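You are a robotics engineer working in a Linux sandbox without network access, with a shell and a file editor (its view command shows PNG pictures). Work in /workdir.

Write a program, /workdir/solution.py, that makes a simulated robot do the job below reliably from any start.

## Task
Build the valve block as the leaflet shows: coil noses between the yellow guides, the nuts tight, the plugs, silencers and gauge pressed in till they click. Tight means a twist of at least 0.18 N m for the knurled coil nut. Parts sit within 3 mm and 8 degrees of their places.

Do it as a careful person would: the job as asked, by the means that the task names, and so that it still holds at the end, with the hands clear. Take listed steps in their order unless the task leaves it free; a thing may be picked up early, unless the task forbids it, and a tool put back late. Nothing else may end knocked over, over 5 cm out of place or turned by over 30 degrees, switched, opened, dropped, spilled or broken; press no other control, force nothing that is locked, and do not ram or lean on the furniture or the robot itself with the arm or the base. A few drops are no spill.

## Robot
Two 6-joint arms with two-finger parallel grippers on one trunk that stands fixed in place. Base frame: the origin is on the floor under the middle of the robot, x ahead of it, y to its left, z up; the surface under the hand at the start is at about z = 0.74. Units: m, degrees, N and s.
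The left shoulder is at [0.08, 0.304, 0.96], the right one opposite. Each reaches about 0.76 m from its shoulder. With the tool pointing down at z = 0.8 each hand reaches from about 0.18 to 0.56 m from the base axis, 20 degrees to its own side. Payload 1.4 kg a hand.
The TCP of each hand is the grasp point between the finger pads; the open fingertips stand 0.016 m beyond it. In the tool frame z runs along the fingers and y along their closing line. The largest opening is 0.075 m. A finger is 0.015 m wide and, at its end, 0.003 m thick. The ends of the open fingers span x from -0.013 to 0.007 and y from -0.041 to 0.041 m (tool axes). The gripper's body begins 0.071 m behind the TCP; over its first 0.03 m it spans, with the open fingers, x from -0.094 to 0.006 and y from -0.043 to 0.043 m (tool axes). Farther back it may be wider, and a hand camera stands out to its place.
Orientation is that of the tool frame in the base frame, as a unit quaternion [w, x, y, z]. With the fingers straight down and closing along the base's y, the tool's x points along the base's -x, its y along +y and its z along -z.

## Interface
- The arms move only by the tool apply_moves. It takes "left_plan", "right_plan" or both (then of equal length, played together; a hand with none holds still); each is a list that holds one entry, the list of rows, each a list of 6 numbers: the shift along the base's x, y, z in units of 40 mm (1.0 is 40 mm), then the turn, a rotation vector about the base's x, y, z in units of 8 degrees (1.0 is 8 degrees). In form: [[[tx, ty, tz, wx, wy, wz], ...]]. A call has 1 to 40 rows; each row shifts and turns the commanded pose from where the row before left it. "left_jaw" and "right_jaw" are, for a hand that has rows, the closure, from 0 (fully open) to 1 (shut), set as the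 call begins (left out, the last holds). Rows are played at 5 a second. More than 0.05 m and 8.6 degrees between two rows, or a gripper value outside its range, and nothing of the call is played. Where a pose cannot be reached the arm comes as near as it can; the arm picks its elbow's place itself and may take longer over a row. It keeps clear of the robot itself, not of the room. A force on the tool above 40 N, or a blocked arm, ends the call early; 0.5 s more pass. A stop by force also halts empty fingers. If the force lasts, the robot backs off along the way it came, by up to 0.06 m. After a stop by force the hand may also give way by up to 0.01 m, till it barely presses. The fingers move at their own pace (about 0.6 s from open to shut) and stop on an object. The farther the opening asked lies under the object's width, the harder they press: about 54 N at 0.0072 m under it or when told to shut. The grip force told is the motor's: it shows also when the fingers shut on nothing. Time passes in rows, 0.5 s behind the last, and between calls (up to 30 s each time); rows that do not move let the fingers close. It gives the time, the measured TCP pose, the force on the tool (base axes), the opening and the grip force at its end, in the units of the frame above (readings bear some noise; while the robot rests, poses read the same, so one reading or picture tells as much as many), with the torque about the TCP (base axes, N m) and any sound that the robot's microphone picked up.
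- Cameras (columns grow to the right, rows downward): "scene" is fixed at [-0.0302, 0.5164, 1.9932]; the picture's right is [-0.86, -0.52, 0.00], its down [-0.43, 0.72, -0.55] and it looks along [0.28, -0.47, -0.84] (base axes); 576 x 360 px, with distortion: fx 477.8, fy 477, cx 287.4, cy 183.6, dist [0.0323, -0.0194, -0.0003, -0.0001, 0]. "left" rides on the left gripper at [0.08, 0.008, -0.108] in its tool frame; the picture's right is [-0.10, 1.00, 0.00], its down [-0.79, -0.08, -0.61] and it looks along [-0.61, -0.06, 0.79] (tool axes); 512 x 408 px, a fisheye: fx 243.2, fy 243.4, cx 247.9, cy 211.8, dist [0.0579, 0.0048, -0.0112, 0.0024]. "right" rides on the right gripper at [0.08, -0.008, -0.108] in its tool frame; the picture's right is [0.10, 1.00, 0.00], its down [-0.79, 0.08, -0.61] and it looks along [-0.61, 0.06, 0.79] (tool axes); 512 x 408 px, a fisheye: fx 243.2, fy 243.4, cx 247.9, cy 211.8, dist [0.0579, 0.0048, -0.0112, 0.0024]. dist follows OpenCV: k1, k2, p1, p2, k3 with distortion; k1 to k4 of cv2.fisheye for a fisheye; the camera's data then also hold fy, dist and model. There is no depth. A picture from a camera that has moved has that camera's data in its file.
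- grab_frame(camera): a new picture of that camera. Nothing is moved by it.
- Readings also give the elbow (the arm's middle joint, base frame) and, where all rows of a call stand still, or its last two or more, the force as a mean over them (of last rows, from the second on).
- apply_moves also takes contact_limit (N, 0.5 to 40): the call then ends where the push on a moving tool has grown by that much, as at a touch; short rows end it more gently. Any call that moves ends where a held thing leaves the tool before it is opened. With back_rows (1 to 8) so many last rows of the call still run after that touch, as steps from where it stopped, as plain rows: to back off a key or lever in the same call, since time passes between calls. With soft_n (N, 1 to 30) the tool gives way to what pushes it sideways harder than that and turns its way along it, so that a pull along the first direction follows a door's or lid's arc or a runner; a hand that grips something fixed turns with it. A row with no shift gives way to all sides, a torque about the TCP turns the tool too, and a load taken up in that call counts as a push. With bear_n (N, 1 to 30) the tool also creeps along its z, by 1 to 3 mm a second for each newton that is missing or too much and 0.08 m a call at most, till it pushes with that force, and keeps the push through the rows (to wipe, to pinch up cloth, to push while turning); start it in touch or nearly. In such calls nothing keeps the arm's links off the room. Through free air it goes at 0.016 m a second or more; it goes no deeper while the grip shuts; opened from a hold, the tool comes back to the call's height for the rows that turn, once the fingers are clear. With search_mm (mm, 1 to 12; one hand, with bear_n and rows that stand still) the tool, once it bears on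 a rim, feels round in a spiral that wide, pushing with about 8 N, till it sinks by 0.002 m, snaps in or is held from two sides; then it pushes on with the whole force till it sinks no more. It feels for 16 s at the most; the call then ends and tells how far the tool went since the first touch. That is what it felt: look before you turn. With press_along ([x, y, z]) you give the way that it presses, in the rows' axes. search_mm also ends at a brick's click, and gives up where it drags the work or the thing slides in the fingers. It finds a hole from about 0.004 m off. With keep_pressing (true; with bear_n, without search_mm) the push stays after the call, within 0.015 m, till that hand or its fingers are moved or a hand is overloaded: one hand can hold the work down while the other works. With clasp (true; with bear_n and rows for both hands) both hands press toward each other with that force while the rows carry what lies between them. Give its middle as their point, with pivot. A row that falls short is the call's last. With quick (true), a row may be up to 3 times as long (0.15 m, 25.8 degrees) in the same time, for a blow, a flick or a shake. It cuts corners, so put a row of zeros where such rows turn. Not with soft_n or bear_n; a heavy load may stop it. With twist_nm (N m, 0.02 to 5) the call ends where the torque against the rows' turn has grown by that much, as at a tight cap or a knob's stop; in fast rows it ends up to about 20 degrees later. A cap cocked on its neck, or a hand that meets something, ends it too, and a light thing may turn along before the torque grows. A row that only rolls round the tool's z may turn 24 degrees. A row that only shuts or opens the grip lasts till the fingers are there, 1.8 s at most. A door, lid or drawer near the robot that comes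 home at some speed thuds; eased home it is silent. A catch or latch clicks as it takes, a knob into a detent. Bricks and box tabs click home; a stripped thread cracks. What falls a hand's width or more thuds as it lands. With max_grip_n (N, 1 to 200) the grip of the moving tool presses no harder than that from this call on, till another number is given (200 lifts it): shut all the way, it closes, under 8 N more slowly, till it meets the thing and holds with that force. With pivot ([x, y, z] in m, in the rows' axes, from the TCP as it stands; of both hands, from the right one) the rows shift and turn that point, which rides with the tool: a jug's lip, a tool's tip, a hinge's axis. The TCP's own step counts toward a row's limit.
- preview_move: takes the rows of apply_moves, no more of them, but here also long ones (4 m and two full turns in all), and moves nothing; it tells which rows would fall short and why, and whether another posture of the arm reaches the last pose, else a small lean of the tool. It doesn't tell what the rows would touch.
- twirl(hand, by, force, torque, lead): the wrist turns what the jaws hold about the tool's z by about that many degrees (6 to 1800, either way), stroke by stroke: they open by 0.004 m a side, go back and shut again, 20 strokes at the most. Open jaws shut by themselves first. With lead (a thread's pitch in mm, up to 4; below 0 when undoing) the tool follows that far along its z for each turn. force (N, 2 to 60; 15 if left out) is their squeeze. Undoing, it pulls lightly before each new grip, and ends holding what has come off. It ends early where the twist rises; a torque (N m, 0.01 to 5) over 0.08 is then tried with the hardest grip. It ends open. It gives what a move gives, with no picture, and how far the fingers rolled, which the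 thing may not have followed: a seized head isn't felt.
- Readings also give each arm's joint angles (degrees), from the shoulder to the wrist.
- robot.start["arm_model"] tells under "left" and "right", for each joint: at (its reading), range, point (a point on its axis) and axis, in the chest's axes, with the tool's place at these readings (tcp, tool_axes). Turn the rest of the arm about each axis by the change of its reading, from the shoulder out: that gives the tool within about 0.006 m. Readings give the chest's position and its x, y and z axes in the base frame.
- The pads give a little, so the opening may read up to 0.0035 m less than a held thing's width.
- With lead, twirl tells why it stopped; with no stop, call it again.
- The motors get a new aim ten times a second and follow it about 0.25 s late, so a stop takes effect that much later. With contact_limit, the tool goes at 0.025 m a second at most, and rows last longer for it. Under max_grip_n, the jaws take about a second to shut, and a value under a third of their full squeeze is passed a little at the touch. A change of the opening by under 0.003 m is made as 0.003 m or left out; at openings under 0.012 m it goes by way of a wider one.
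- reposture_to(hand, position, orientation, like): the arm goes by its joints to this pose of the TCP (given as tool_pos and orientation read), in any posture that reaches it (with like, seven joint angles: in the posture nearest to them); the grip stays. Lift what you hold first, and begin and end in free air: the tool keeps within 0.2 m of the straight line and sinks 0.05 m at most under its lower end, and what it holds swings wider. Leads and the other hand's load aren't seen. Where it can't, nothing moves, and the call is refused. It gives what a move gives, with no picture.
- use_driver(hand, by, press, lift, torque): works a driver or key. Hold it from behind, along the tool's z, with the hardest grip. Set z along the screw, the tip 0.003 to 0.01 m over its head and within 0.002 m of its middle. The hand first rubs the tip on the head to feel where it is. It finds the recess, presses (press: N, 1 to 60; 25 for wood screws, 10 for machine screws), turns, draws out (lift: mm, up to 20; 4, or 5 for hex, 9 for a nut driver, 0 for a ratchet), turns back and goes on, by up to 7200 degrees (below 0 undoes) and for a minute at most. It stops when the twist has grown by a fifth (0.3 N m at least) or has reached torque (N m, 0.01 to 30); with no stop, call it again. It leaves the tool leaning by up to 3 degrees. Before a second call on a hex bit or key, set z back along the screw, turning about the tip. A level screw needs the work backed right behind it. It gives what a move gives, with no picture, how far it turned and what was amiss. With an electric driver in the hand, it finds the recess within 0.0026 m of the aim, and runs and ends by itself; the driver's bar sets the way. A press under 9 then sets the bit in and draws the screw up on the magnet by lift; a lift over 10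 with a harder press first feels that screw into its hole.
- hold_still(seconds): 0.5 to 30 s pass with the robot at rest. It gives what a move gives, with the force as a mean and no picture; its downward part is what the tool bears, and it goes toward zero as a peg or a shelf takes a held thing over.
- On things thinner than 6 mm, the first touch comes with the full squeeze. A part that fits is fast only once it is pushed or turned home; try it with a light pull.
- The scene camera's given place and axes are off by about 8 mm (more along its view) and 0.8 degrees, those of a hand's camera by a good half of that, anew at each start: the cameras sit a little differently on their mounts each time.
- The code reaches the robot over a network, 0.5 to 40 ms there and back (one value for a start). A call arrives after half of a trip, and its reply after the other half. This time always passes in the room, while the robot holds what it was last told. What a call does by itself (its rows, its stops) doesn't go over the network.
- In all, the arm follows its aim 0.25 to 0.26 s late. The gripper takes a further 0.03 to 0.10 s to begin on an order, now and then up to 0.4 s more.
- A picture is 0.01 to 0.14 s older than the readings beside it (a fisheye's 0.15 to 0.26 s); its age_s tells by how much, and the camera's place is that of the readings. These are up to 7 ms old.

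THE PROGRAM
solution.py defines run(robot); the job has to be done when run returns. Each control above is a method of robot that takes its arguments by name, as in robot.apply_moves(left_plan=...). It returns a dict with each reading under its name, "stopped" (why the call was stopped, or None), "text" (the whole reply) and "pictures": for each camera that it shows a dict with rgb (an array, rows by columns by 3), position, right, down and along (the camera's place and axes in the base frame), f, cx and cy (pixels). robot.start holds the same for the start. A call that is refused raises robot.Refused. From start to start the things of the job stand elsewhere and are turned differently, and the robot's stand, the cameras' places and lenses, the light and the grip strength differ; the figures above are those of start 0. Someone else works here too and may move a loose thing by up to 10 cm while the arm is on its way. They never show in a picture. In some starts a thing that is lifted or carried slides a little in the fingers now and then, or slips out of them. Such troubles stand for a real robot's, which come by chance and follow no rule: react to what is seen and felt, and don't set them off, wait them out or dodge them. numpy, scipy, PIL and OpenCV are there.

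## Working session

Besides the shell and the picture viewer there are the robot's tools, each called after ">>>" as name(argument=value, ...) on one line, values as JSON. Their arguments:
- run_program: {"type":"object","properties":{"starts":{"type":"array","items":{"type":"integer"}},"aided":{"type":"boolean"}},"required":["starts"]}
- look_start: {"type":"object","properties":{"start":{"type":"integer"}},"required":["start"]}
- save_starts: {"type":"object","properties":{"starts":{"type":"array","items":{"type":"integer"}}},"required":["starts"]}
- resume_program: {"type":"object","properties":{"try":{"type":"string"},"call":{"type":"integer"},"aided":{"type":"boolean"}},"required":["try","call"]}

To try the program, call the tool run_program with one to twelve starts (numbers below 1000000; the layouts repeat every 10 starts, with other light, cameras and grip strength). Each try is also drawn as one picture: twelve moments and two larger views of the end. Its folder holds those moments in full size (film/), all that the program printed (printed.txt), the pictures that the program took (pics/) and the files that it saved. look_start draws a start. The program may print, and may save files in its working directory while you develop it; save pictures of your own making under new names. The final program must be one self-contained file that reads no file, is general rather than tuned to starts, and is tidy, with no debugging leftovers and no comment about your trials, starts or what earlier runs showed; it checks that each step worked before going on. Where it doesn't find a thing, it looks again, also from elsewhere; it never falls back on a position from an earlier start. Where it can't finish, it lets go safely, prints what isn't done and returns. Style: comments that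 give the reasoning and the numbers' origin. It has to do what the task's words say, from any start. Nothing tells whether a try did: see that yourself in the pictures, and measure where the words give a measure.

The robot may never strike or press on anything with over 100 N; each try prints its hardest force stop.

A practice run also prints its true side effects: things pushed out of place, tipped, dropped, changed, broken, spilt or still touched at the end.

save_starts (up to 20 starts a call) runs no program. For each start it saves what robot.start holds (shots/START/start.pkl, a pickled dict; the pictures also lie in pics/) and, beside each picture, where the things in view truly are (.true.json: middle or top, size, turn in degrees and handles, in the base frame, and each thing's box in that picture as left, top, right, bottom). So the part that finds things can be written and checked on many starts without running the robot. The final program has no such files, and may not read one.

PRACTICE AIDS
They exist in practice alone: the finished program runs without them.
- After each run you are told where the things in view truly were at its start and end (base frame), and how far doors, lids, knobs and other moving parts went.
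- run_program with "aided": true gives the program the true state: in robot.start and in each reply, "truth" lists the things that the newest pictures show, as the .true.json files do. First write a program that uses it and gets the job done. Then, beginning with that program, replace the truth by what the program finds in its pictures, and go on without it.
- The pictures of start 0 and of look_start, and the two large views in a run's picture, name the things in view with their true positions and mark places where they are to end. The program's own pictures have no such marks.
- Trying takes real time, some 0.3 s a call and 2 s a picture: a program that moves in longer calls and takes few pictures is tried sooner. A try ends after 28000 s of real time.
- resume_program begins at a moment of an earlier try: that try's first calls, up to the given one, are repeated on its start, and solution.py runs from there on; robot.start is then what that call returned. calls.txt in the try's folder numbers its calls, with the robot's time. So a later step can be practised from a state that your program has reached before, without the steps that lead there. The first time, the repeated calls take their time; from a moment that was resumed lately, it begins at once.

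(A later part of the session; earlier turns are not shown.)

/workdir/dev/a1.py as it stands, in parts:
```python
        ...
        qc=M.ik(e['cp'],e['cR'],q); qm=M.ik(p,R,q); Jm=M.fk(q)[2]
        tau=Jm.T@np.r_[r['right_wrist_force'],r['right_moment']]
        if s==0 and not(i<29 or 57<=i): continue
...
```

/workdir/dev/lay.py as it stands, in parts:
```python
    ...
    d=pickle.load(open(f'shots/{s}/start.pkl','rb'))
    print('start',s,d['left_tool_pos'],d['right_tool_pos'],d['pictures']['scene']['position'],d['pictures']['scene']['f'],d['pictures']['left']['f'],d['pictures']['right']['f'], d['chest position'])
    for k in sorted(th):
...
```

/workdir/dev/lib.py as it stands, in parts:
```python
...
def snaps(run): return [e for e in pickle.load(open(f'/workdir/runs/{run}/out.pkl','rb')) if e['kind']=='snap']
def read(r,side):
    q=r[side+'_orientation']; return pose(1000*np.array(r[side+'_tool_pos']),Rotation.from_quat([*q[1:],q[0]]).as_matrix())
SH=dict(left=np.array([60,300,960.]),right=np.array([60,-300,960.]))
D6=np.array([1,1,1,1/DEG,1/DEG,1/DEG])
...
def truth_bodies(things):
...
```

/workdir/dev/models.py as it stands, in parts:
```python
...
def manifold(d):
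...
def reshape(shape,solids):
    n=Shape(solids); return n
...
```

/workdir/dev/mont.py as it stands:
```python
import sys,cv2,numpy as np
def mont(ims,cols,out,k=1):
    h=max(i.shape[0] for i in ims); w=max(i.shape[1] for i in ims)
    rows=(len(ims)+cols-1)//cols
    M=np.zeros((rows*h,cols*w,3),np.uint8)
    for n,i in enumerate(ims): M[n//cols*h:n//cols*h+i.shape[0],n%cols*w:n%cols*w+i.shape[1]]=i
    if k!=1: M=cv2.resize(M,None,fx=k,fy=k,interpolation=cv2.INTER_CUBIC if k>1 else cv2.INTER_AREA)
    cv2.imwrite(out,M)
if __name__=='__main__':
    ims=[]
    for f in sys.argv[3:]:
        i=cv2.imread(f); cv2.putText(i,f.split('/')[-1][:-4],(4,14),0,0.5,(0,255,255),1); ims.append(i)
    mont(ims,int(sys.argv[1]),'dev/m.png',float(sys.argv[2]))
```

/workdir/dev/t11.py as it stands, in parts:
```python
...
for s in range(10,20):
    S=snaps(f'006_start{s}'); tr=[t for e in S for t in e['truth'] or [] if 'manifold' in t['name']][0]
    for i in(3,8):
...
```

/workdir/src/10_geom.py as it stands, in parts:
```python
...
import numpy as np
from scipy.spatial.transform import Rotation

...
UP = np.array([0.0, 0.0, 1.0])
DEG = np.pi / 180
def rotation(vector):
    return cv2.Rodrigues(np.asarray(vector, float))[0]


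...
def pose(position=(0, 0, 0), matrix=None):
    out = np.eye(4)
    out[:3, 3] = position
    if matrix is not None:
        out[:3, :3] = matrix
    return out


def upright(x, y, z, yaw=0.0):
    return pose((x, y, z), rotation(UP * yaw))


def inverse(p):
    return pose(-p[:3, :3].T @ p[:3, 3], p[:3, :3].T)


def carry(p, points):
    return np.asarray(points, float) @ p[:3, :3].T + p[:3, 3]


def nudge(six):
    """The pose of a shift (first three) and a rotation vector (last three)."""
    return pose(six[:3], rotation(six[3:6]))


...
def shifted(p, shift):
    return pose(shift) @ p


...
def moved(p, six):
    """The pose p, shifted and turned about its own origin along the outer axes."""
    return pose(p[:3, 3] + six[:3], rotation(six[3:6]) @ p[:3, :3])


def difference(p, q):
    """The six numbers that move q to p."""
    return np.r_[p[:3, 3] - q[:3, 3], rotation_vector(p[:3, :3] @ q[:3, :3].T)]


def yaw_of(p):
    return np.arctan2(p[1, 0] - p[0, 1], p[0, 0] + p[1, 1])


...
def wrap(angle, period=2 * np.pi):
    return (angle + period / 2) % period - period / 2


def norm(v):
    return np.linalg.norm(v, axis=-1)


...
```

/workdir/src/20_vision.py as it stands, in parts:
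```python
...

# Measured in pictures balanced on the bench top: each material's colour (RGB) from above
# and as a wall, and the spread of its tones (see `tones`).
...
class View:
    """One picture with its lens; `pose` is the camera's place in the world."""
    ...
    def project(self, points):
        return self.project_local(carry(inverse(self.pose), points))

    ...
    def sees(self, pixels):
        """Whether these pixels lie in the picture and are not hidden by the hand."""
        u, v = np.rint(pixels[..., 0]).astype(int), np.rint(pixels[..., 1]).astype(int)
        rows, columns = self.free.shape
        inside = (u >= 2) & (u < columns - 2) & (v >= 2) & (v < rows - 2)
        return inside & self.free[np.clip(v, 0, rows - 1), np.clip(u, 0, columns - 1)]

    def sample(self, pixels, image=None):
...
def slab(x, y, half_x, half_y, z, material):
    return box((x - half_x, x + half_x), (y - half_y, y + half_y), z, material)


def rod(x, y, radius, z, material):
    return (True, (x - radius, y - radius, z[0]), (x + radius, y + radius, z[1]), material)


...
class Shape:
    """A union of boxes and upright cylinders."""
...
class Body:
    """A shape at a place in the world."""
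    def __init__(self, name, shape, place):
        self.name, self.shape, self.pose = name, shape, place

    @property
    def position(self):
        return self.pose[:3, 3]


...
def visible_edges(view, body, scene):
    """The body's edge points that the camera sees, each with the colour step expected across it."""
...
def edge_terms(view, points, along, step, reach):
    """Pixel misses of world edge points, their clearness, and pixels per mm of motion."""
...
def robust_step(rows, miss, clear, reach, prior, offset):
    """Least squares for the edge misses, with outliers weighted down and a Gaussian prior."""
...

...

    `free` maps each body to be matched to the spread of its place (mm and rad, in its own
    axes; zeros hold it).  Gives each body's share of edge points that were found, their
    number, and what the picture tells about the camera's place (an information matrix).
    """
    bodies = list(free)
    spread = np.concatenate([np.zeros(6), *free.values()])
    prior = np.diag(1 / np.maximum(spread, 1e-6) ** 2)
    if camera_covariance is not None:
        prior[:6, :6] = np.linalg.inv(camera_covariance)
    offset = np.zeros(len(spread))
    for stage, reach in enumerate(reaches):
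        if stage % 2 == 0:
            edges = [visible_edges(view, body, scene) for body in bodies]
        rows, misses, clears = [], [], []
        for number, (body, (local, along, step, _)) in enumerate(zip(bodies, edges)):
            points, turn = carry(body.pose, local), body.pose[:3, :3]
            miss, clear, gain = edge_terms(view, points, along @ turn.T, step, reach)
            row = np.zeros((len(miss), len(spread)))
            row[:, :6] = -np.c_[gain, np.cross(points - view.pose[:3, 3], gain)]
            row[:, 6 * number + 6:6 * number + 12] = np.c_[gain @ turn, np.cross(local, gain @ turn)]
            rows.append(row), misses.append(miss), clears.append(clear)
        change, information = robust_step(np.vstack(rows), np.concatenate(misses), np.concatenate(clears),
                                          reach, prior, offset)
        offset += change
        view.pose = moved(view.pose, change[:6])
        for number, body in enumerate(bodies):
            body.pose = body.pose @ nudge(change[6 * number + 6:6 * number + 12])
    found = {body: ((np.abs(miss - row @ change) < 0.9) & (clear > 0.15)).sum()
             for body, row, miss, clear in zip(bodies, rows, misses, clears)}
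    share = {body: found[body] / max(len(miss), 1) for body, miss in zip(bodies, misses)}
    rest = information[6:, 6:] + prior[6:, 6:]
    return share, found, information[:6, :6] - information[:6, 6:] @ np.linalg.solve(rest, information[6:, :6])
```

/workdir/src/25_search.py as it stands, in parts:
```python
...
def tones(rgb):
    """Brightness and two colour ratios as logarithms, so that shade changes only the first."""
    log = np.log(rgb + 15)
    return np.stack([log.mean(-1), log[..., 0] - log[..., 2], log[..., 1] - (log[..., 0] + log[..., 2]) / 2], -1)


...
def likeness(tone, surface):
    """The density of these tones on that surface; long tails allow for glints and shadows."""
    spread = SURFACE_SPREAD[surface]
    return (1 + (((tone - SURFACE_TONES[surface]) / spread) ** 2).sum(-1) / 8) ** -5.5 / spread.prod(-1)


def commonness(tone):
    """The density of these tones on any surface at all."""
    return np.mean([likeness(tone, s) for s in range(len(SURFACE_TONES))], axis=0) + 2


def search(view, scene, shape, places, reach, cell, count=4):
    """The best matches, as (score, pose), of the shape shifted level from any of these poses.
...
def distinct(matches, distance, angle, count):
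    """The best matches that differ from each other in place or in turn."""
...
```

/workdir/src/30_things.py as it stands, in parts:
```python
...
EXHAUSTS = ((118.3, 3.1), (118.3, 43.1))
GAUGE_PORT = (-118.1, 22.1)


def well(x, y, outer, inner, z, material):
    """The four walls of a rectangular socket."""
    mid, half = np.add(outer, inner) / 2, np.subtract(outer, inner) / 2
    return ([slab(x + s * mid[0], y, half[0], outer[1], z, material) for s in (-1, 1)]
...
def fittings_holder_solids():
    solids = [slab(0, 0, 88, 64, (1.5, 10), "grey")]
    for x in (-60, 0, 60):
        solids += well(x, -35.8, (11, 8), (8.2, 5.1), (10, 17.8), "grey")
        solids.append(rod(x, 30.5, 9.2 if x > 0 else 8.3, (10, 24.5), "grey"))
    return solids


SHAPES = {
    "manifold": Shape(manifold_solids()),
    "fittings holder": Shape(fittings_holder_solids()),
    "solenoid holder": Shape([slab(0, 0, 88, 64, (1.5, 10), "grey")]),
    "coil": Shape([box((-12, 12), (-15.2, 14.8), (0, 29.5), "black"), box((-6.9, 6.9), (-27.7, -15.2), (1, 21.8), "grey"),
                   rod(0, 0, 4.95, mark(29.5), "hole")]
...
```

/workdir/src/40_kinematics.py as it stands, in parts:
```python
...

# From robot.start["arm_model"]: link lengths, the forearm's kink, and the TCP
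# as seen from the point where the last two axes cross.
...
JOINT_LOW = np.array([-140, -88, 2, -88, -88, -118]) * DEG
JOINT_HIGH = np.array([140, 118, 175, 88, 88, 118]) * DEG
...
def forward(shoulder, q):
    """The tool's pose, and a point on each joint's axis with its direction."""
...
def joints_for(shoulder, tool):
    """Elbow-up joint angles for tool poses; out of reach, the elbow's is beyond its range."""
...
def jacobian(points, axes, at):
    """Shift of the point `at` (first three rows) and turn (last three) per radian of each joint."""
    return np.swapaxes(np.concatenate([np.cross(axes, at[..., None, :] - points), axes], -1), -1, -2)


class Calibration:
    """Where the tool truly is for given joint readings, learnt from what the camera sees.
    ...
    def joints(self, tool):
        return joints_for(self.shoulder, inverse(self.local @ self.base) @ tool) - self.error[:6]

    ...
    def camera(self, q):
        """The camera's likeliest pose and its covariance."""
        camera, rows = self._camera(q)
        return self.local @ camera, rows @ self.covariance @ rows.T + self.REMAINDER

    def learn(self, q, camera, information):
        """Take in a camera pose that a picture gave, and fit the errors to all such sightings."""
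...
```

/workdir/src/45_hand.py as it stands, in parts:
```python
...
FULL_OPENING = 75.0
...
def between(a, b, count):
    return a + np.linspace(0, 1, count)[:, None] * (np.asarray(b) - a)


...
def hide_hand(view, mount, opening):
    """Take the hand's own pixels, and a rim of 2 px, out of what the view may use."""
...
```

>>> run_program(starts=[10,12])

```text
start 10: the program ran to its end; ended at 43 s after 46 calls; force stops 0; side effects: none; picture: runs/007_start10/film.png
truly, at the start (base frame, m): valve manifold middle [0.448, -0.192, 0.791], turned 7.0 degrees; solenoid coil middle [0.538, 0.142, 0.765], turned -73.0 degrees; solenoid coil middle [0.555, 0.085, 0.765], turned -73.0 degrees; solenoid coil middle [0.572, 0.027, 0.765], turned -73.0 degrees; knurled coil nut middle [0.474, 0.123, 0.758], turned -73.0 degrees; knurled coil nut middle [0.492, 0.066, 0.758], turned -73.0 degrees; knurled coil nut middle [0.509, 0.023, 0.759], turned 107.0 degrees; indicator plug middle [0.455, -0.372, 0.764], turned -90.0 degrees; indicator plug middle [0.445, -0.417, 0.764], turned -118.0 degrees; indicator plug middle [0.443, -0.496, 0.764], turned 96.0 degrees; silencer middle [0.521, -0.372, 0.773], turned -90.0 degrees; silencer middle [0.522, -0.432, 0.773], turned -90.0 degrees; pressure gauge middle [0.522, -0.492, 0.771], turned -90.0 degrees; fittings holder middle [0.492, -0.432, 0.752], turned -90.0 degrees; solenoid holder middle [0.526, 0.076, 0.749], turned -73.0 degrees
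truly, at the end (base frame, m): valve manifold middle [0.448, -0.192, 0.791], turned 7.0 degrees; solenoid coil middle [0.538, 0.142, 0.765], turned -73.0 degrees; solenoid coil middle [0.555, 0.085, 0.765], turned -73.0 degrees; solenoid coil middle [0.572, 0.027, 0.765], turned -73.0 degrees; knurled coil nut middle [0.474, 0.123, 0.758], turned -73.0 degrees; knurled coil nut middle [0.492, 0.066, 0.758], turned -73.0 degrees; knurled coil nut middle [0.509, 0.023, 0.759], turned 107.0 degrees; indicator plug middle [0.455, -0.372, 0.764], turned -90.0 degrees; indicator plug middle [0.445, -0.417, 0.764], turned -118.0 degrees; indicator plug middle [0.443, -0.496, 0.764], turned 96.0 degrees; silencer middle [0.521, -0.372, 0.773], turned -90.0 degrees; silencer middle [0.522, -0.432, 0.773], turned -90.0 degrees; pressure gauge middle [0.522, -0.492, 0.771], turned -90.0 degrees; fittings holder middle [0.492, -0.432, 0.752], turned -90.0 degrees; leaflet middle [0.744, -0.196, 0.873], turned -93.0 degrees; solenoid holder middle [0.526, 0.076, 0.749], turned -73.0 degrees
rep 0.8 [0. 0. 0.] None
rep 1.5 [0.1 0.2 0. ] None

start 12: the program ran to its end; ended at 253 s after 170 calls; force stops 0; side effects: none; picture: runs/007_start12/film.png
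truly, at the start (base frame, m): valve manifold middle [0.439, -0.182, 0.791], turned -2.0 degrees; solenoid coil middle [0.453, 0.282, 0.765], turned -66.0 degrees; solenoid coil middle [0.477, 0.227, 0.765], turned -66.0 degrees; solenoid coil middle [0.502, 0.172, 0.765], turned -66.0 degrees; knurled coil nut middle [0.393, 0.255, 0.758], turned -66.0 degrees; knurled coil nut middle [0.403, 0.189, 0.758], turned 56.0 degrees; knurled coil nut middle [0.425, 0.133, 0.758], turned 112.0 degrees; indicator plug middle [0.432, -0.316, 0.764], turned -80.0 degrees; indicator plug middle [0.442, -0.375, 0.764], turned -80.0 degrees; indicator plug middle [0.452, -0.434, 0.764], turned -80.0 degrees; silencer middle [0.497, -0.305, 0.773], turned -80.0 degrees; silencer middle [0.507, -0.364, 0.773], turned -80.0 degrees; pressure gauge middle [0.517, -0.423, 0.771], turned -80.0 degrees; solenoid holder middle [0.45, 0.215, 0.749], turned -66.0 degrees; fittings holder middle [0.477, -0.369, 0.752], turned -80.0 degrees
truly, at the end (base frame, m): valve manifold middle [0.439, -0.182, 0.791], turned -2.0 degrees; solenoid coil middle [0.453, 0.282, 0.765], turned -66.0 degrees; solenoid coil middle [0.477, 0.227, 0.765], turned -66.0 degrees; solenoid coil middle [0.502, 0.172, 0.765], turned -66.0 degrees; knurled coil nut middle [0.393, 0.255, 0.758], turned -66.0 degrees; knurled coil nut middle [0.403, 0.189, 0.758], turned 56.0 degrees; knurled coil nut middle [0.425, 0.133, 0.758], turned 112.0 degrees; indicator plug middle [0.432, -0.316, 0.764], turned -80.0 degrees; indicator plug middle [0.442, -0.375, 0.764], turned -80.0 degrees; indicator plug middle [0.452, -0.434, 0.764], turned -80.0 degrees; silencer middle [0.497, -0.305, 0.773], turned -80.0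 degrees; silencer middle [0.507, -0.364, 0.773], turned -80.0 degrees; pressure gauge middle [0.517, -0.423, 0.771], turned -80.0 degrees; fittings holder middle [0.477, -0.369, 0.752], turned -80.0 degrees; leaflet middle [0.733, -0.154, 0.873], turned -84.0 degrees; solenoid holder middle [0.45, 0.215, 0.749], turned -66.0 degrees
rep 1.3 [0.  0.1 0. ] None
rep 2.0 [ 0.  -0.1  0. ] None
```

```bash
cd /workdir && python3 - <<'E'
import re,numpy as np
np.set_printoptions(precision=2,suppress=True,linewidth=200)
D={}
for l in open('runs/007_start12/log.txt'):
    a=np.array([[float(x) for x in m.split()] for m in re.findall(r'\[(.*?)\]',l)]); D.setdefault(l.split()[0],[]).append(a)
for k,a in D.items():
    a=np.array(a); print(k,'xy',np.hypot(a[...,0],a[...,1]).T.round(1).tolist(),'\n   z',np.abs(a[...,2]).mean(0),'rot',a[...,3].mean(0))
E
cat > dev/t15.py <<'E'
from lib import *
MO=pickle.load(open('dev/mounts.pkl','rb')); S=snaps('007_start10'); ims=[]
OUT=pickle.load(open('dev/fits.pkl','rb')); M=[Body(n,SHAPES[n],p) for n,p,_,_ in OUT[10,8][2] if n=='manifold'][0]
m=MO[10,'right'][1]; C=Calibration(SH['right'],m); C.error=np.r_[np.array([-.9,0,.3,2.66,1.8,1.47])*DEG,11,0,0,0,0]; C.base=pose((11,0,0))
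for n,e in enumerate(S[4:]):
    q=joints_for(SH['right'],read(e['r'],'right')); v=View(e['pic'],OUT[10,8][1]); hide_hand(v,m,75); v.pose,cov=C.camera(q); p0=v.pose.copy()
    sh,fo,inf=fit(v,[M],{M:np.zeros(6)},cov,(8,6,4,2.5,1.5,1.5)); print(round(sh[M],2),difference(v.pose@inverse(m),p0@inverse(m))*D6)
    if n==0: C.learn(q,v.pose,inf)
mont([e['pic']['rgb'][::-1,::-1,::-1].copy() for e in S[:4]],2,'dev/m.png',1.5)
E
python3 dev/t15.py
```

```text
A xy [[0.9, 1.1, 1.3, 2.1, 1.5, 1.9], [0.3, 0.5, 1.5, 2.1, 0.2, 0.4], [0.2, 0.4, 0.3, 0.9, 0.1, 0.9], [0.8, 0.4, 0.8, 1.4, 0.9, 0.7], [0.3, 0.7, 0.9, 0.9, 1.1, 1.8]] 
   z [2.72 1.57 1.63 1.72 0.43] rot [0.47 0.27 0.12 0.27 0.22]
B xy [[0.1, 2.0, 0.1, 2.9, 1.2, 3.5], [0.3, 0.9, 0.7, 0.1, 1.3, 1.3], [0.6, 0.9, 0.7, 2.7, 0.6, 1.4], [1.8, 0.8, 0.7, 0.9, 0.6, 1.4], [2.1, 0.9, 0.6, 1.0, 0.6, 1.7]] 
   z [2.68 1.47 1.43 1.77 1.  ] rot [0.28 0.23 0.27 0.2  0.22]
C1 xy [[1.4, 1.7, 1.1, 0.9, 1.7, 2.1], [0.6, 1.7, 0.8, 1.6, 2.1, 0.0], [1.1, 3.0, 1.1, 1.9, 0.7, 1.8], [2.1, 1.8, 1.8, 1.7, 0.9, 0.9]] 
   z [2.63 2.05 2.03 1.88] rot [0.3  0.23 0.33 0.33]
C2 xy [[1.7, 1.9, 0.6, 3.3, 2.6, 2.5], [0.7, 1.7, 1.1, 0.5, 2.1, 2.7], [2.1, 2.2, 1.5, 1.0, 2.6, 3.0], [1.4, 1.7, 1.4, 0.7, 0.7, 2.8]] 
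   z [1.62 1.37 0.87 0.58] rot [0.25 0.32 0.3  0.2 ]
D xy [[0.2, 1.1, 1.0, 1.0, 2.4, 1.9], [0.7, 1.2, 1.2, 0.3, 2.4, 1.8], [0.6, 1.2, 0.4, 1.7, 1.7, 0.8], [0.8, 0.1, 1.1, 2.1, 2.0, 0.3], [1.1, 1.8, 1.5, 1.0, 1.0, 1.0]] 
   z [2.12 1.53 1.85 0.9  1.43] rot [0.32 0.28 0.35 0.25 0.33]
0.78 [ 0.58  0.95  0.34 -0.24 -0.29  0.21]
0.79 [ 0.32 -0.64  0.1  -0.17  0.04 -0.03]
0.79 [ 0.24 -0.36 -0.47 -0.05  0.02 -0.06]
0.79 [ 0.3  -1.67 -0.01 -0.1  -0.06 -0.24]
0.8 [-0.07 -0.48  0.14 -0.16 -0.01 -0.04]
0.8 [ 0.33 -2.18 -0.19 -0.08 -0.05 -0.36]
0.78 [-0.16 -1.78 -0.34  0.02 -0.07 -0.16]
0.8 [ 0.12 -0.29  0.15 -0.18 -0.06 -0.03]
0.8 [-0.05 -0.61 -0.33 -0.17  0.06 -0.07]
0.79 [ 0.08 -2.14 -0.54  0.   -0.03 -0.25]
0.81 [ 0.29 -0.53  0.22 -0.03  0.01 -0.05]
0.84 [ 0.1  -1.73 -0.24 -0.38  0.13 -0.26]
0.83 [-0.23  0.03 -0.15 -0.06  0.15 -0.14]
0.79 [ 0.36 -1.95 -0.33 -0.07  0.05 -0.24]
```

View /workdir/dev/m.png

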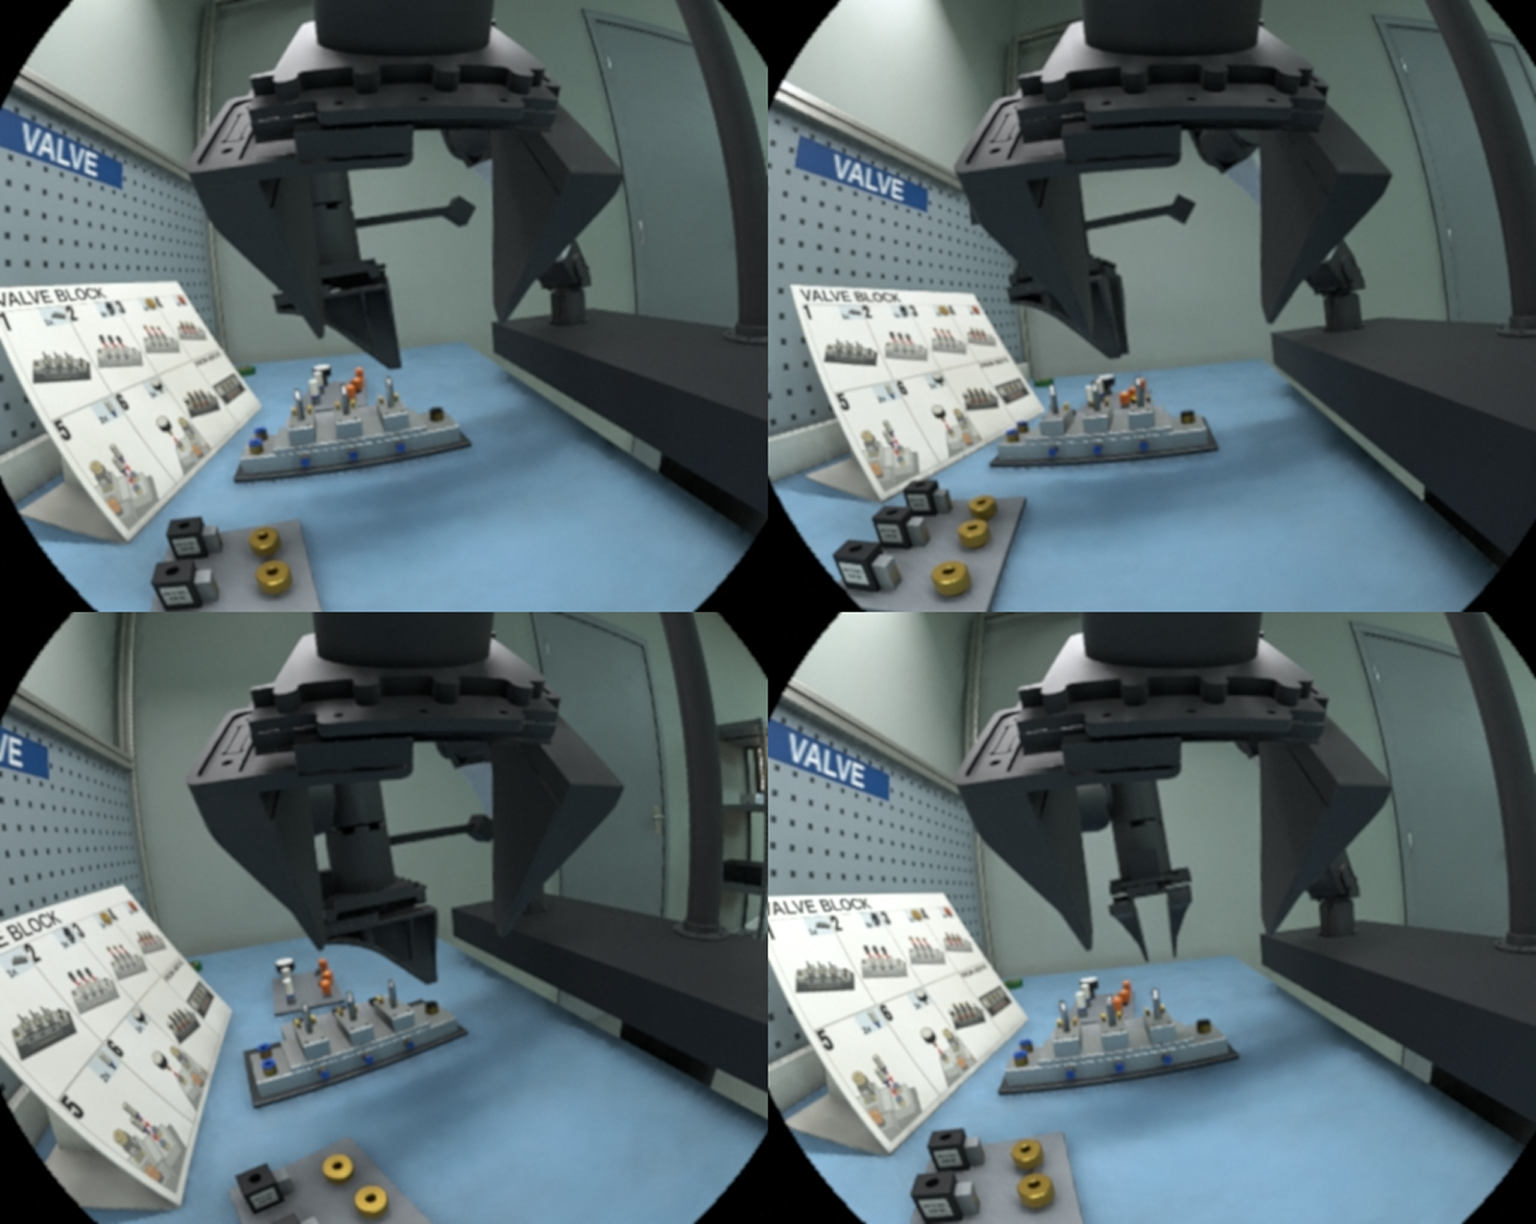

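```bash
cd /workdir
python3 - <<'E'
s=open('/workdir/src/20_vision.py').read()
old=s[s.index('def fit('):]
new='''def fit(view, scene, free, camera_covariance=None, reaches=(6, 4, 2.5, 1.5, 1.5)):
    """Move bodies, and the camera if it is given a covariance, till their edges match the picture.

    `free` maps each body to be matched to the covariance of its place, in its own axes.
    Gives each body's share of edge points that were found, the number that were looked
    for, and what the picture tells about the camera's place (an information matrix).
    """
    bodies = list(free)
    prior = block_diag(*(np.linalg.inv(covariance) for covariance in
                         (FIXED if camera_covariance is None else camera_covariance, *free.values())))
    offset = np.zeros(len(prior))
    for stage, reach in enumerate(reaches):
        if stage % 2 == 0:
            edges = [visible_edges(view, body, scene) for body in bodies]
        rows, misses, clears = [], [], []
        for number, (body, (local, along, step, _)) in enumerate(zip(bodies, edges)):
            points, turn = carry(body.pose, local), body.pose[:3, :3]
            miss, clear, gain = edge_terms(view, points, along @ turn.T, step, reach)
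            row = np.zeros((len(miss), len(prior)))
            row[:, :6] = -np.c_[gain, np.cross(points - view.pose[:3, 3], gain)]
            row[:, 6 * number + 6:6 * number + 12] = np.c_[gain @ turn, np.cross(local, gain @ turn)]
            rows.append(row), misses.append(miss), clears.append(clear)
        change, information = robust_step(np.vstack(rows), np.concatenate(misses), np.concatenate(clears),
                                          reach, prior, offset)
        offset += change
        view.pose = moved(view.pose, change[:6])
        for number, body in enumerate(bodies):
            body.pose = body.pose @ nudge(change[6 * number + 6:6 * number + 12])
    count = {body: len(miss) for body, miss in zip(bodies, misses)}
    share = {body: ((np.abs(miss - row @ change) < 0.9) & (clear > 0.15)).sum() / max(len(miss), 1)
             for body, row, miss, clear in zip(bodies, rows, misses, clears)}
    rest = information[6:, 6:] + prior[6:, 6:]
    return share, count, information[:6, :6] - information[:6, 6:] @ np.linalg.solve(rest, information[6:, :6])
'''
s=s.replace(old,'''def spread(shift=(0, 0, 0), degrees=(0, 0, 0), axes=np.eye(3)):
    """The covariance of a pose with these deviations along and about the given axes."""
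    both = block_diag(axes, axes)
    return both @ np.diag(np.r_[np.maximum(shift, 1e-3), np.maximum(degrees, 1e-3) * DEG] ** 2) @ both.T


FIXED = spread()


'''+new)
open('/workdir/src/20_vision.py','w').write(s)
s=open('/workdir/src/10_geom.py').read()
s=s.replace("from scipy.spatial","from scipy.linalg import block_diag\nfrom scipy.spatial")
s=s.replace('''def inverse(p):
    return pose(-p[:3, :3].T @ p[:3, 3], p[:3, :3].T)''','''def inverse(p):
    return np.linalg.inv(p)''')
s=s.replace("def yaw_of(p):",'''def blend(p, q, share):
    """The pose this share of the straight way from p to q."""
    return moved(p, share * difference(q, p))


def yaw_of(p):''')
open('/workdir/src/10_geom.py','w').write(s)
s=open('/workdir/src/30_things.py').read()
s=s.replace('''    "solenoid holder": Shape([slab(0, 0, 88, 64, (1.5, 10), "grey")]),
''','''    "solenoid holder": Shape([HOLDER_PLATE] + [rod(x, -35.5, 3.6, (10, 18), "grey") for x in NESTS]),
    "holder": Shape([HOLDER_PLATE]),
    "leaflet": Shape([slab(1, 0, 1, 211, (0, 302), "white")]),
''').replace('''    solids = [slab(0, 0, 88, 64, (1.5, 10), "grey")]
    for x in (-60, 0, 60):''','''    solids = [HOLDER_PLATE]
    for x in NESTS:''').replace('''GAUGE_PORT = (-118.1, 22.1)
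''','''GAUGE_PORT = (-118.1, 22.1)
NESTS = (-60.0, 0.0, 60.0)       # x of the places along a holder
HOLDER_PLATE = slab(0, 0, 88, 64, (1.5, 10), "grey")
LEAFLET_ON_STAND = pose((0, 0, 6), rotation((0, 30 * DEG, 0)))
BENCH_TOP = 740.0
''')
open('/workdir/src/30_things.py','w').write(s)
E
cat > src/50_arm.py <<'E'
# ---------------------------------------------------------------------------
# Moving an arm.  Only plain rows are used: the joints then act as known springs,
# so a force can be set by where the command is put.
# ---------------------------------------------------------------------------

class Trouble(Exception):
    """A step did not come off; the job looks again and plans anew."""


# N mm per rad, from the force read while a hand was led against the bench.
JOINT_STIFFNESS = np.array([80, 80, 80, 10, 10, 10]) * 1000.0


def hand_down(azimuth, tilt):
    """The tool's axes with a level closing line, the fingers tilted from straight down toward an azimuth."""
    return rotation(UP * azimuth) @ rotation((0, -tilt, 0)) @ np.diag([-1.0, 1.0, -1.0])


class Arm:
    def __init__(self, robot, side):
        self.robot, self.side = robot, side
        self.mirror = 1 if side == "right" else -1
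        model = robot.start["arm_model"][side]
        self.shoulder = 1000 * (np.array(robot.start["chest position"]) + (*model["point"][0][:2], model["point"][1][2]))
        self.held, self.grip = None, None      # the part in the fingers, and its pose in the tool frame
        self.gain, self.heard = None, ""
        self._read(robot.start)
        self.first_picture = robot.start["pictures"][side]
        self.calibration = Calibration(self.shoulder, inverse(self.reading) @ View(self.first_picture).pose)
        # Rows are steps from the command, which is not told; this makes it known.
        self.command = self.reading
        x, y, z, w = Rotation.from_matrix(self.command[:3, :3]).as_quat()
        self._read(robot.reposture_to(hand=side, position=list(self.command[:3, 3] / 1000), orientation=[w, x, y, z]))

    def _read(self, reply):
        w, x, y, z = reply[self.side + "_orientation"]
        self.reading = pose(1000 * np.array(reply[self.side + "_tool_pos"]), Rotation.from_quat([x, y, z, w]).as_matrix())
        self.q = joints_for(self.shoulder, self.reading)
        self.opening = 1000 * reply[self.side + "_width"]
        self.force = np.array(reply[self.side + "_wrist_force"])
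        self.moment = np.array(reply[self.side + "_moment"])
        self.heard += reply["text"]
        if self.held:
            self.held.pose = self.tool @ self.grip

    @property
    def tool(self):
        return self.calibration.tool(self.q)

    @property
    def aim(self):
        """The commanded joint angles."""
        return joints_for(self.shoulder, self.command)

    def play(self, path, opening=None, squeeze=None):
        """Command these joint angles, one set to a row; too long a step is split."""
        poses = [self.command]
        for goal in forward(self.shoulder, np.clip(path, JOINT_LOW, JOINT_HIGH))[0]:
            start, step = poses[-1], difference(goal, poses[-1])
            count = int(max(norm(step[:3]) / 45, norm(step[3:]) / (8 * DEG))) + 1
            poses += [blend(start, goal, (k + 1) / count) for k in range(count)]
        options = {} if opening is None else {self.side + "_jaw": float(np.clip(1 - opening / FULL_OPENING, 0, 1))}
        if squeeze:
            options["max_grip_n"] = squeeze
        for first in range(0, len(poses) - 1, 40):
            batch = poses[first:first + 41]
            rows = [(difference(b, a) / np.repeat([40, 8 * DEG], 3)).round(7).tolist() for a, b in zip(batch, batch[1:])]
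            reply = self.robot.apply_moves(**{self.side + "_plan": [rows]}, **options)
            self.command = batch[-1]
            self._read(reply)
            if reply["stopped"]:
                self.command = self.reading
                raise Trouble(reply["stopped"])

    def set_opening(self, opening, squeeze=None):
        self.play([self.aim], opening, squeeze)

    def line(self, *goals, step=10.0):
        """Joint angles along straight lines from the tool's pose through these, `step` mm apart."""
        start, tools = self.tool, []
        for goal in goals:
            way = difference(goal, start)
            count = int(max(norm(way[:3]), 200 * norm(way[3:])) / step) + 1
            tools += [blend(start, goal, (k + 1) / count) for k in range(count)]
            start = goal
        return self.calibration.joints(np.array(tools))

    def glide(self, *goals, step=10.0, opening=None):
        path = self.line(*goals, step=step)
        self.play([*path, path[-1]], opening)

    def settle(self, goal, point, across, along, tries=8):
        """Bring a point of the tool frame within these distances (level, upright) of its goal.

        The joints stick and slip by about a millimetre, so this takes a few goes.
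        """
        for _ in range(tries):
            miss = carry(goal, point) - carry(self.tool, point)
            if norm(miss[:2]) < across and abs(miss[2]) < along:
                return
            wanted = self.calibration.joints(goal)
            self.play([wanted + np.clip(self.aim - self.q, -0.8 * DEG, 0.8 * DEG)] * 2)

    def yielding(self, q, point, force):
        """How far beyond q the joints must be commanded to exert this force at a point of the tool frame."""
        tool, points, axes = forward(self.shoulder, q + self.calibration.error[:6])
        return np.asarray(force) @ jacobian(points, axes, carry(tool, point))[:3] / JOINT_STIFFNESS

    def picture(self):
        return self.robot.grab_frame(camera=self.side)["pictures"][self.side]

    def view(self, picture, q, opening):
        """The picture with its camera where the calibration puts it, and that place's covariance."""
        view = View(picture, self.gain)
        hide_hand(view, self.calibration.mount, opening)
        view.pose, covariance = self.calibration.camera(q)
        return view, covariance
E
cat > src/60_world.py <<'E'
# ---------------------------------------------------------------------------
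# What is where.  The manifold is bolted down and ties the two arms' pictures
# together; all else is loose and is fitted anew in every picture.
# ---------------------------------------------------------------------------

STOCK = {"solenoid holder": {"coil": 3, "nut": 3}, "fittings holder": {"plug": 3, "silencer": 2, "gauge": 1}}
# The y of each kind's row of places on its holder.
ROWS = {"coil": 36.0, "nut": -35.5, "plug": -35.8, "silencer": 30.5, "gauge": 30.5}
# After what turn about its own axis a part looks the same; 0 for a round one.
PERIOD = {"coil": 2 * np.pi, "nut": 0, "plug": np.pi, "silencer": 0, "gauge": 0}
# Rightly placed, a model finds over 0.6 of its edge points; wrongly, under 0.3.
MATCHED = 0.45
LEVEL = spread((15, 15, 0), (0, 0, 5))
MAP_CELL = 10.0
MAP = np.stack(np.meshgrid(np.arange(200, 800, MAP_CELL), np.arange(-900, 901, MAP_CELL), [BENCH_TOP], indexing="ij"), -1)[:, :, 0]


def spins(kind, step=15):
    return np.arange(0, PERIOD[kind] or 1e-3, step * DEG)


class World:
    def __init__(self):
        self.manifold, self.leaflet = None, None
        self.holders, self.parts = [], []
        self.bare = np.zeros(MAP.shape[:2], bool)      # where bare bench has been seen

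    def scene(self, *without):
        return [b for b in (self.manifold, self.leaflet, *self.holders, *self.parts) if b and b not in without]

    def loose(self, kind=None):
        return [part for part in self.parts if part.state == "loose" and kind in (None, part.name)]

    def holder_under(self, point):
        for holder in self.holders:
            if (np.abs(carry(inverse(holder.pose), point)[:2]) < holder.shape.half[0, :2]).all():
                return holder
        return None

    def floor_at(self, point):
        return BENCH_TOP + (10 if self.holder_under(point) else 0)

    def find_manifold(self, view, around, yaws, reach):
        """Its pose as this view has it, with the camera's height and lean put right; or None."""
        shape, camera = SHAPES["manifold"], view.pose
        for _, place in distinct(search(view, [], shape, [around @ upright(0, 0, 0, a) for a in yaws], reach, 6), 30, 0.4, 6):
            finer = search(view, [], shape, [place @ upright(0, 0, 0, a * DEG) for a in (-8, -4, 0, 4, 8)], 24, 3)
            body = Body("manifold", shape, finer[0][1])
            share, count, information = fit(view, [body], {body: FIXED}, spread([15] * 3, [4] * 3), (6, 5, 4, 3, 2, 1.5))
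            if share[body] > 0.55 and count[body] > 300:
                return body.pose, information
            view.pose = camera
        return None

    def anchor(self, arm, view, q):
        """Calibrate an arm from a view of the manifold, which is first searched for."""
        if self.manifold:
            found = self.find_manifold(view, self.manifold.pose, np.array([-10, 0, 10]) * DEG, 100)
        else:
            found = self.find_manifold(view, upright(500, 0, BENCH_TOP), np.arange(0, 360, 10) * DEG, 380)
        if found:
            self.manifold = self.manifold or Body("manifold", SHAPES["manifold"], found[0])
            change = self.manifold.pose @ inverse(found[0])
            view.pose, turn = change @ view.pose, block_diag(change[:3, :3], change[:3, :3])
            arm.calibration.learn(q, view.pose, turn @ found[1] @ turn.T)
        return bool(found)

    def find_leaflet(self, views):
        """The leaflet is white just inside its border and darker just outside."""
        def border(grow):
            half, top = 211 + grow, 302 + grow
            return carry(LEAFLET_ON_STAND, np.vstack([between((0, -half, -grow), np.array((0, half, -grow)), 24)] + [
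                between((0, s * half, 0), np.array((0, s * half, top)), 12) for s in (-1, 1)]))

        best = np.array([720.0, self.manifold.position[1], 0.0])
        for span, grow in (((160, 240, 16 * DEG), 14), ((25, 35, 4 * DEG), 4)):
            trials = best + span * np.stack(np.meshgrid(*(np.linspace(-1, 1, n) for n in (21, 21, 7))), -1).reshape(-1, 3)
            places, score = np.array([upright(x, y, BENCH_TOP, yaw) for x, y, yaw in trials]), 0
            for view in views:
                inner, outer = (view.project(border(g) @ np.swapaxes(places[:, :3, :3], 1, 2) + places[:, None, :3, 3])
                                for g in (-grow, grow))
                step = np.log((view.sample(inner, view.rgb)[..., 0] + 15) / (view.sample(outer, view.rgb)[..., 0] + 15))
                white = view.sample(inner, view.rgb)[..., 0] > 135
                score = score + (np.clip(step, -0.3, 0.5) * (white & view.sees(inner) & view.sees(outer))).sum(1)
            best = trials[score.argmax()]
        if score.max() > 10:
            self.leaflet = Body("leaflet", SHAPES["leaflet"], upright(*best[:2], BENCH_TOP, best[2]) @ LEAFLET_ON_STAND)

    def map_bench(self, view):
        pixels = view.project(MAP)
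        tone = tones(view.sample(pixels, view.rgb))
        self.bare |= view.sees(pixels) & (likeness(tone, 1) > 3 * commonness(tone))

    def bench_sides(self):
        """The y of the bench's right and left ends, as far as they were seen; a wall may stand there."""
        y = MAP[0, self.bare.sum(0) >= 12, 1]
        return (y.min(), y.max()) if len(y) else (-450.0, 450.0)

    def best_fit(self, view, body, matches, covariance):
        """Put the body at the match whose edges fit best; False, and it stays, if none does."""
        scene, best = self.scene(body) + [body], (0, body.pose)
        for score, place in matches:
            body.pose = place
            share, count, _ = fit(view, scene, {body: covariance(body)}, None, (4, 3, 2, 1.5))
            if share[body] > MATCHED and count[body] >= 20:
                best = max(best, (score * share[body], body.pose), key=lambda entry: entry[0])
        body.pose = best[1]
        return best[0] > 0

    def find_holder(self, view, holder, around, yaws, reach):
        matches = search(view, self.scene(holder, *self.parts), holder.shape,
                         [around @ upright(0, 0, 0, a) for a in yaws], reach, 4)
        # A holder in full view scores over 20000.
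        return self.best_fit(view, holder, [m for m in distinct(matches, 20, 0.3, 3) if m[0] > 6000],
                             lambda body: spread((15, 15, 3), (1, 1, 5)))

    def standing(self, part):
        """How a part that stands or lies may differ from its pose: it may lean on a peg or a rim."""
        return spread((4, 4, 0.5), (1.5, 1.5, 8), part.pose[:3, :3].T)

    def find_part(self, view, part, around, reach):
        """Search for a part within `reach` of a place; what is known to be there cannot be it."""
        scene, matches = self.scene(part), []
        # The view of a tall thing changes with its place, so the area is searched in tiles.
        tiles = np.arange(-int(reach / 80 + 0.49), int(reach / 80 + 0.49) + 1) * 80
        for x, y in itertools.product(around[0] + tiles, around[1] + tiles):
            middle = np.array([x, y, self.floor_at((x, y, BENCH_TOP))])
            cell = max(1.2, norm(middle - view.pose[:3, 3]) / 240)
            places = [upright(*middle, spin) for spin in spins(part.name)]
            matches += search(view, scene, part.shape, places, min(reach, 44), cell, 2)
        matches = [(score, self.grounded(view, part, place)) for score, place in sorted(matches, key=lambda m: -m[0])[:60]
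                   if score > 0.5 * part.shape.radius * part.shape.height]
        matches = [m for m in matches if all(norm(m[1][:2, 3] - other.position[:2]) > 12 for other in self.loose() if other is not part)]
        return self.best_fit(view, part, distinct(matches, 6, 0.6, 4), self.standing)

    def grounded(self, view, part, place):
        """The pose, slid along the line of sight onto what is under it."""
        sight = carry(place, UP * part.shape.height / 2) - view.pose[:3, 3]
        return shifted(place, sight * (self.floor_at(place[:3, 3]) - place[2, 3]) / sight[2])

    def take_stock(self, view, holder):
        """Find the parts that are missing on and round a holder."""
        for kinds in STOCK.values() if holder.name == "holder" else [STOCK[holder.name]]:
            for kind, count in kinds.items():
                while sum(part.name == kind for part in self.parts) < count:
                    part = Body(kind, SHAPES[kind], holder.pose)
                    if not self.find_part(view, part, holder.position, 110):
                        break
                    self.parts.append(part)

    def name_holder(self, holder):
        """Tell from the parts on a holder which one it is and which way round it stands."""
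        on_it = [part for part in self.loose() if self.holder_under(part.position) is holder]
        if len(on_it) >= 3:
            holder.name = max(STOCK, key=lambda name: sum(part.name in STOCK[name] for part in on_it))
            holder.shape = SHAPES[holder.name]
            if sum(carry(inverse(holder.pose), part.position)[1] * ROWS[part.name] for part in on_it) < 0:
                holder.pose = holder.pose @ upright(0, 0, 0, np.pi)

    def in_view(self, view, body):
        return view.sees(view.project(carry(body.pose, body.shape.corners))).any()

    def track(self, arm, view, covariance, q):
        """Fit the camera to the manifold and the holders, and carry the parts along with the holders."""
        camera, before = view.pose, {holder: holder.pose for holder in self.holders}
        riders = [(part, self.holder_under(part.position)) for part in self.loose()]
        free = {body: LEVEL for body in self.holders if self.in_view(view, body)} | {self.manifold: FIXED}
        for attempt in range(3):
            view.pose, start = camera, {body: body.pose for body in free}
            share, count, information = fit(view, self.scene(), free, covariance, (7, 5, 3, 2, 1.5))
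            lost = [body for body in free if share[body] < MATCHED and count[body] > 0]
            if not lost:
                arm.calibration.learn(q, view.pose, information)
                break
            view.pose = camera
            for body in lost:
                body.pose = start[body]
                if body is not self.manifold:
                    if attempt or count[body] < 25 or not self.find_holder(view, body, body.pose, np.arange(-40, 41, 8) * DEG, 130):
                        del free[body]
                    body.pose = upright(*body.position[:2], BENCH_TOP, yaw_of(body.pose))
                elif not attempt and count[body] > 300 and self.anchor(arm, view, q):
                    camera = view.pose
                else:
                    del free[body]
            if not free:
                break
        for part, holder in riders:
            if holder:
                part.pose = holder.pose @ inverse(before[holder]) @ part.pose

    def check_parts(self, view):
        """Fit the loose parts in view, and search for those that are not where they were."""
        near = [part for part in self.loose() if self.in_view(view, part) and norm(part.position - view.pose[:3, 3]) < 330]
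        if not near:
            return []
        before = {part: part.pose for part in near}
        share, count, _ = fit(view, self.scene(), {part: self.standing(part) for part in near}, None, (5, 3, 2, 1.5))
        seen = [part for part in near if share[part] > MATCHED + 0.1 and count[part] >= 20]
        for part in near:
            if part not in seen:
                part.pose = before[part]
                if count[part] >= 35 and self.find_part(view, part, part.position, 110):
                    seen.append(part)
        return seen

    def look(self, arm):
        """Take a picture and bring the world up to date; gives the view and the parts seen in it."""
        view, covariance = arm.view(arm.picture(), arm.q, arm.opening)
        seen = []
        if arm.held:
            # Between the pads a part can only slide in their plane and turn about the closing line.
            part, tool = arm.held, arm.tool
            share, count, _ = fit(view, [part], {part: spread((2, 0.5, 2), (0.7, 2.5, 0.7), inverse(arm.grip)[:3, :3])})
            if share[part] > MATCHED:
                arm.grip = inverse(tool) @ part.pose
                seen.append(part)
            part.pose = tool @ arm.grip
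        self.track(arm, view, covariance, arm.q)
        if arm.held:
            arm.held.pose = arm.tool @ arm.grip
        return view, seen + self.check_parts(view)
E
python3 - <<'E'
s=open('/workdir/src/20_vision.py').read()
s=s.replace('''        self.name, self.shape, self.pose = name, shape, place
''','''        self.name, self.shape, self.pose = name, shape, place
        self.state = "loose"
''')
open('/workdir/src/20_vision.py','w').write(s)
E
cat > dev/t16.py <<'E'
from lib import *
import sys
MO=pickle.load(open('dev/mounts.pkl','rb'))
class FA(Arm):
    def __init__(s,side,m): s.side=side; s.calibration=Calibration(SH[side],m); s.held=None; s.gain=None; s.opening=75
    def picture(s): return s.pic
def report(W,T):
    M=[b for b in T if b.name=='manifold'][0]; X=M.pose@inverse(W.manifold.pose); out=[]
    for b in T:
        c=[p for p in W.scene() if p.name==b.name]
        if b is M: continue
        if not c: out.append(b.name+'?'); continue
        p=min(c,key=lambda p:norm(carry(X,p.position)-b.position)); d=difference(X@p.pose,b.pose); per=PERIOD.get(b.name,2*np.pi)
        a=abs(wrap(yaw_of(X@p.pose)-yaw_of(b.pose),per))/DEG if per else 0
        if norm(d[:3])>6 or a>8: out.append(f'{b.name} {norm(d[:3]):.0f}/{a:.0f}')
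    return out
for s in map(int,sys.argv[1:]):
    S=snaps(f'006_start{s}'); T=truth_bodies([t for e in S for t in e['truth'] or []]); W=World(); t0=time.time()
    arms={k:FA(k,MO[s,k][1]) for k in SH}; shots=[]
    for i in(3,2,8,7):
        e=S[i]; a=arms[e['side']]; q=joints_for(SH[a.side],read(e['r'],a.side))
        if a.gain is None: a.gain=View(e['pic']).gain
        shots.append((a,e['pic'],q))
    views=[]
    for a,pic,q in shots:
        v,c=a.view(pic,q,75); ok=W.anchor(a,v,q); print(int(ok),end='')
        if ok or a.calibration.sightings: views.append(v); W.map_bench(v)
    t1=time.time(); W.find_leaflet(views); t2=time.time()
    for v in views:
        while len(W.holders)<2:
            h=Body('holder',SHAPES['holder'],np.eye(4))
            if not W.find_holder(v,h,upright(500,0,740),np.arange(0,180,7.5)*DEG,520): break
            h.pose=upright(*h.position[:2],740,yaw_of(h.pose)); W.holders.append(h)
    t3=time.time()
    X=T[[b.name for b in T].index('manifold')].pose@inverse(W.manifold.pose)
    print('',s,'leaf',carry(X,W.leaflet.position)[:2].round(),W.bench_sides(),len(W.holders),end=' ')
    for i in(4,9,5,10):
        e=S[i]; a=arms[e['side']]; a.q=joints_for(SH[a.side],read(e['r'],a.side)); a.pic=e['pic']; a.calibration.local=np.eye(4)
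        v,seen=W.look(a)
        if i in(4,9):
            h=min(W.holders,key=lambda h:norm(h.position-a.tool[:3,3])); W.take_stock(v,h); W.name_holder(h)
        if i in(9,10): print(len(W.parts),report(W,T),end=' ')
        print(len(seen),end=' ')
    print(np.diff([t0,t1,t2,t3,time.time()]).round(1))
E
export OMP_NUM_THREADS=1 OPENBLAS_NUM_THREADS=1; (python3 dev/t16.py 10 11 12 13 14 > /tmp/a 2>&1 & python3 dev/t16.py 15 16 17 18 19 >/tmp/b 2>&1; wait); cat /tmp/a /tmp/b
```

```text
1111 10 leaf [ 647. -192.] (np.float64(-860.0), np.float64(440.0)) 2 0 11 ['nut 58/0'] 0 5 11 ['nut 61/0'] 6 [ 3.9  0.3  0.7 10.5]
1111 11 leaf [744. 167.] (np.float64(-560.0), np.float64(740.0)) 2 0 12 [] 0 6 12 [] 6 [4.9 0.4 0.8 9.2]
1011 12 leaf [ 638. -165.] (np.float64(-770.0), np.float64(540.0)) 2 0 6 ['coil?', 'coil?', 'coil?', 'nut?', 'nut?', 'nut?', 'solenoid holder?'] 0 0 6 ['coil?', 'coil?', 'coil?', 'nut?', 'nut?', 'nut?', 'solenoid holder?'] 5 [5.9 0.3 0.7 6.6]
1111 13 leaf [704. -15.] (np.float64(-560.0), np.float64(750.0)) 2 0 12 [] 0 6 12 [] 6 [3.6 0.3 0.7 8.7]
1111 14 leaf [ 713. -122.] (np.float64(-630.0), np.float64(680.0)) 2 0 6 ['coil?', 'coil?', 'coil?', 'nut?', 'nut?', 'nut?', 'solenoid holder?'] 0 0 6 ['coil?', 'coil?', 'coil?', 'nut?', 'nut?', 'nut?', 'solenoid holder?'] 6 [4.6 0.3 0.8 6.3]
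1111 15 leaf [748.  48.] (np.float64(-650.0), np.float64(660.0)) 2 0 12 ['coil 7/1'] 0 6 12 ['coil 7/1'] 6 [4.6 0.3 0.7 8.2]
1011 16 leaf [ 709. -135.] (np.float64(-830.0), np.float64(470.0)) 2 0 11 ['nut 71/0'] 0 5 11 ['nut 73/0'] 6 [8.  0.4 0.8 9.6]
1111 17 leaf [781.  70.] (np.float64(-510.0), np.float64(790.0)) 2 0 11 ['coil 22/0', 'coil 22/0', 'coil 40/0', 'nut 24/0', 'nut 41/0', 'nut 101/0', 'solenoid holder 40/0'] 0 4 11 ['coil 10/1', 'coil 9/1', 'coil 44/0', 'nut 7/0', 'nut 7/0', 'nut 64/0', 'solenoid holder 43/0'] 5 [ 4.   0.3  0.7 18.8]
1011 18 leaf [ 621. -137.] (np.float64(-880.0), np.float64(420.0)) 2 0 11 ['nut 72/0'] 0 5 11 ['nut 73/0'] 6 [ 5.2  0.3  2.1 12. ]
1111 19 leaf [716. -95.] (np.float64(-740.0), np.float64(570.0)) 2 0 12 [] 0 6 12 [] 6 [ 5.3  0.4  1.1 12.1]
```

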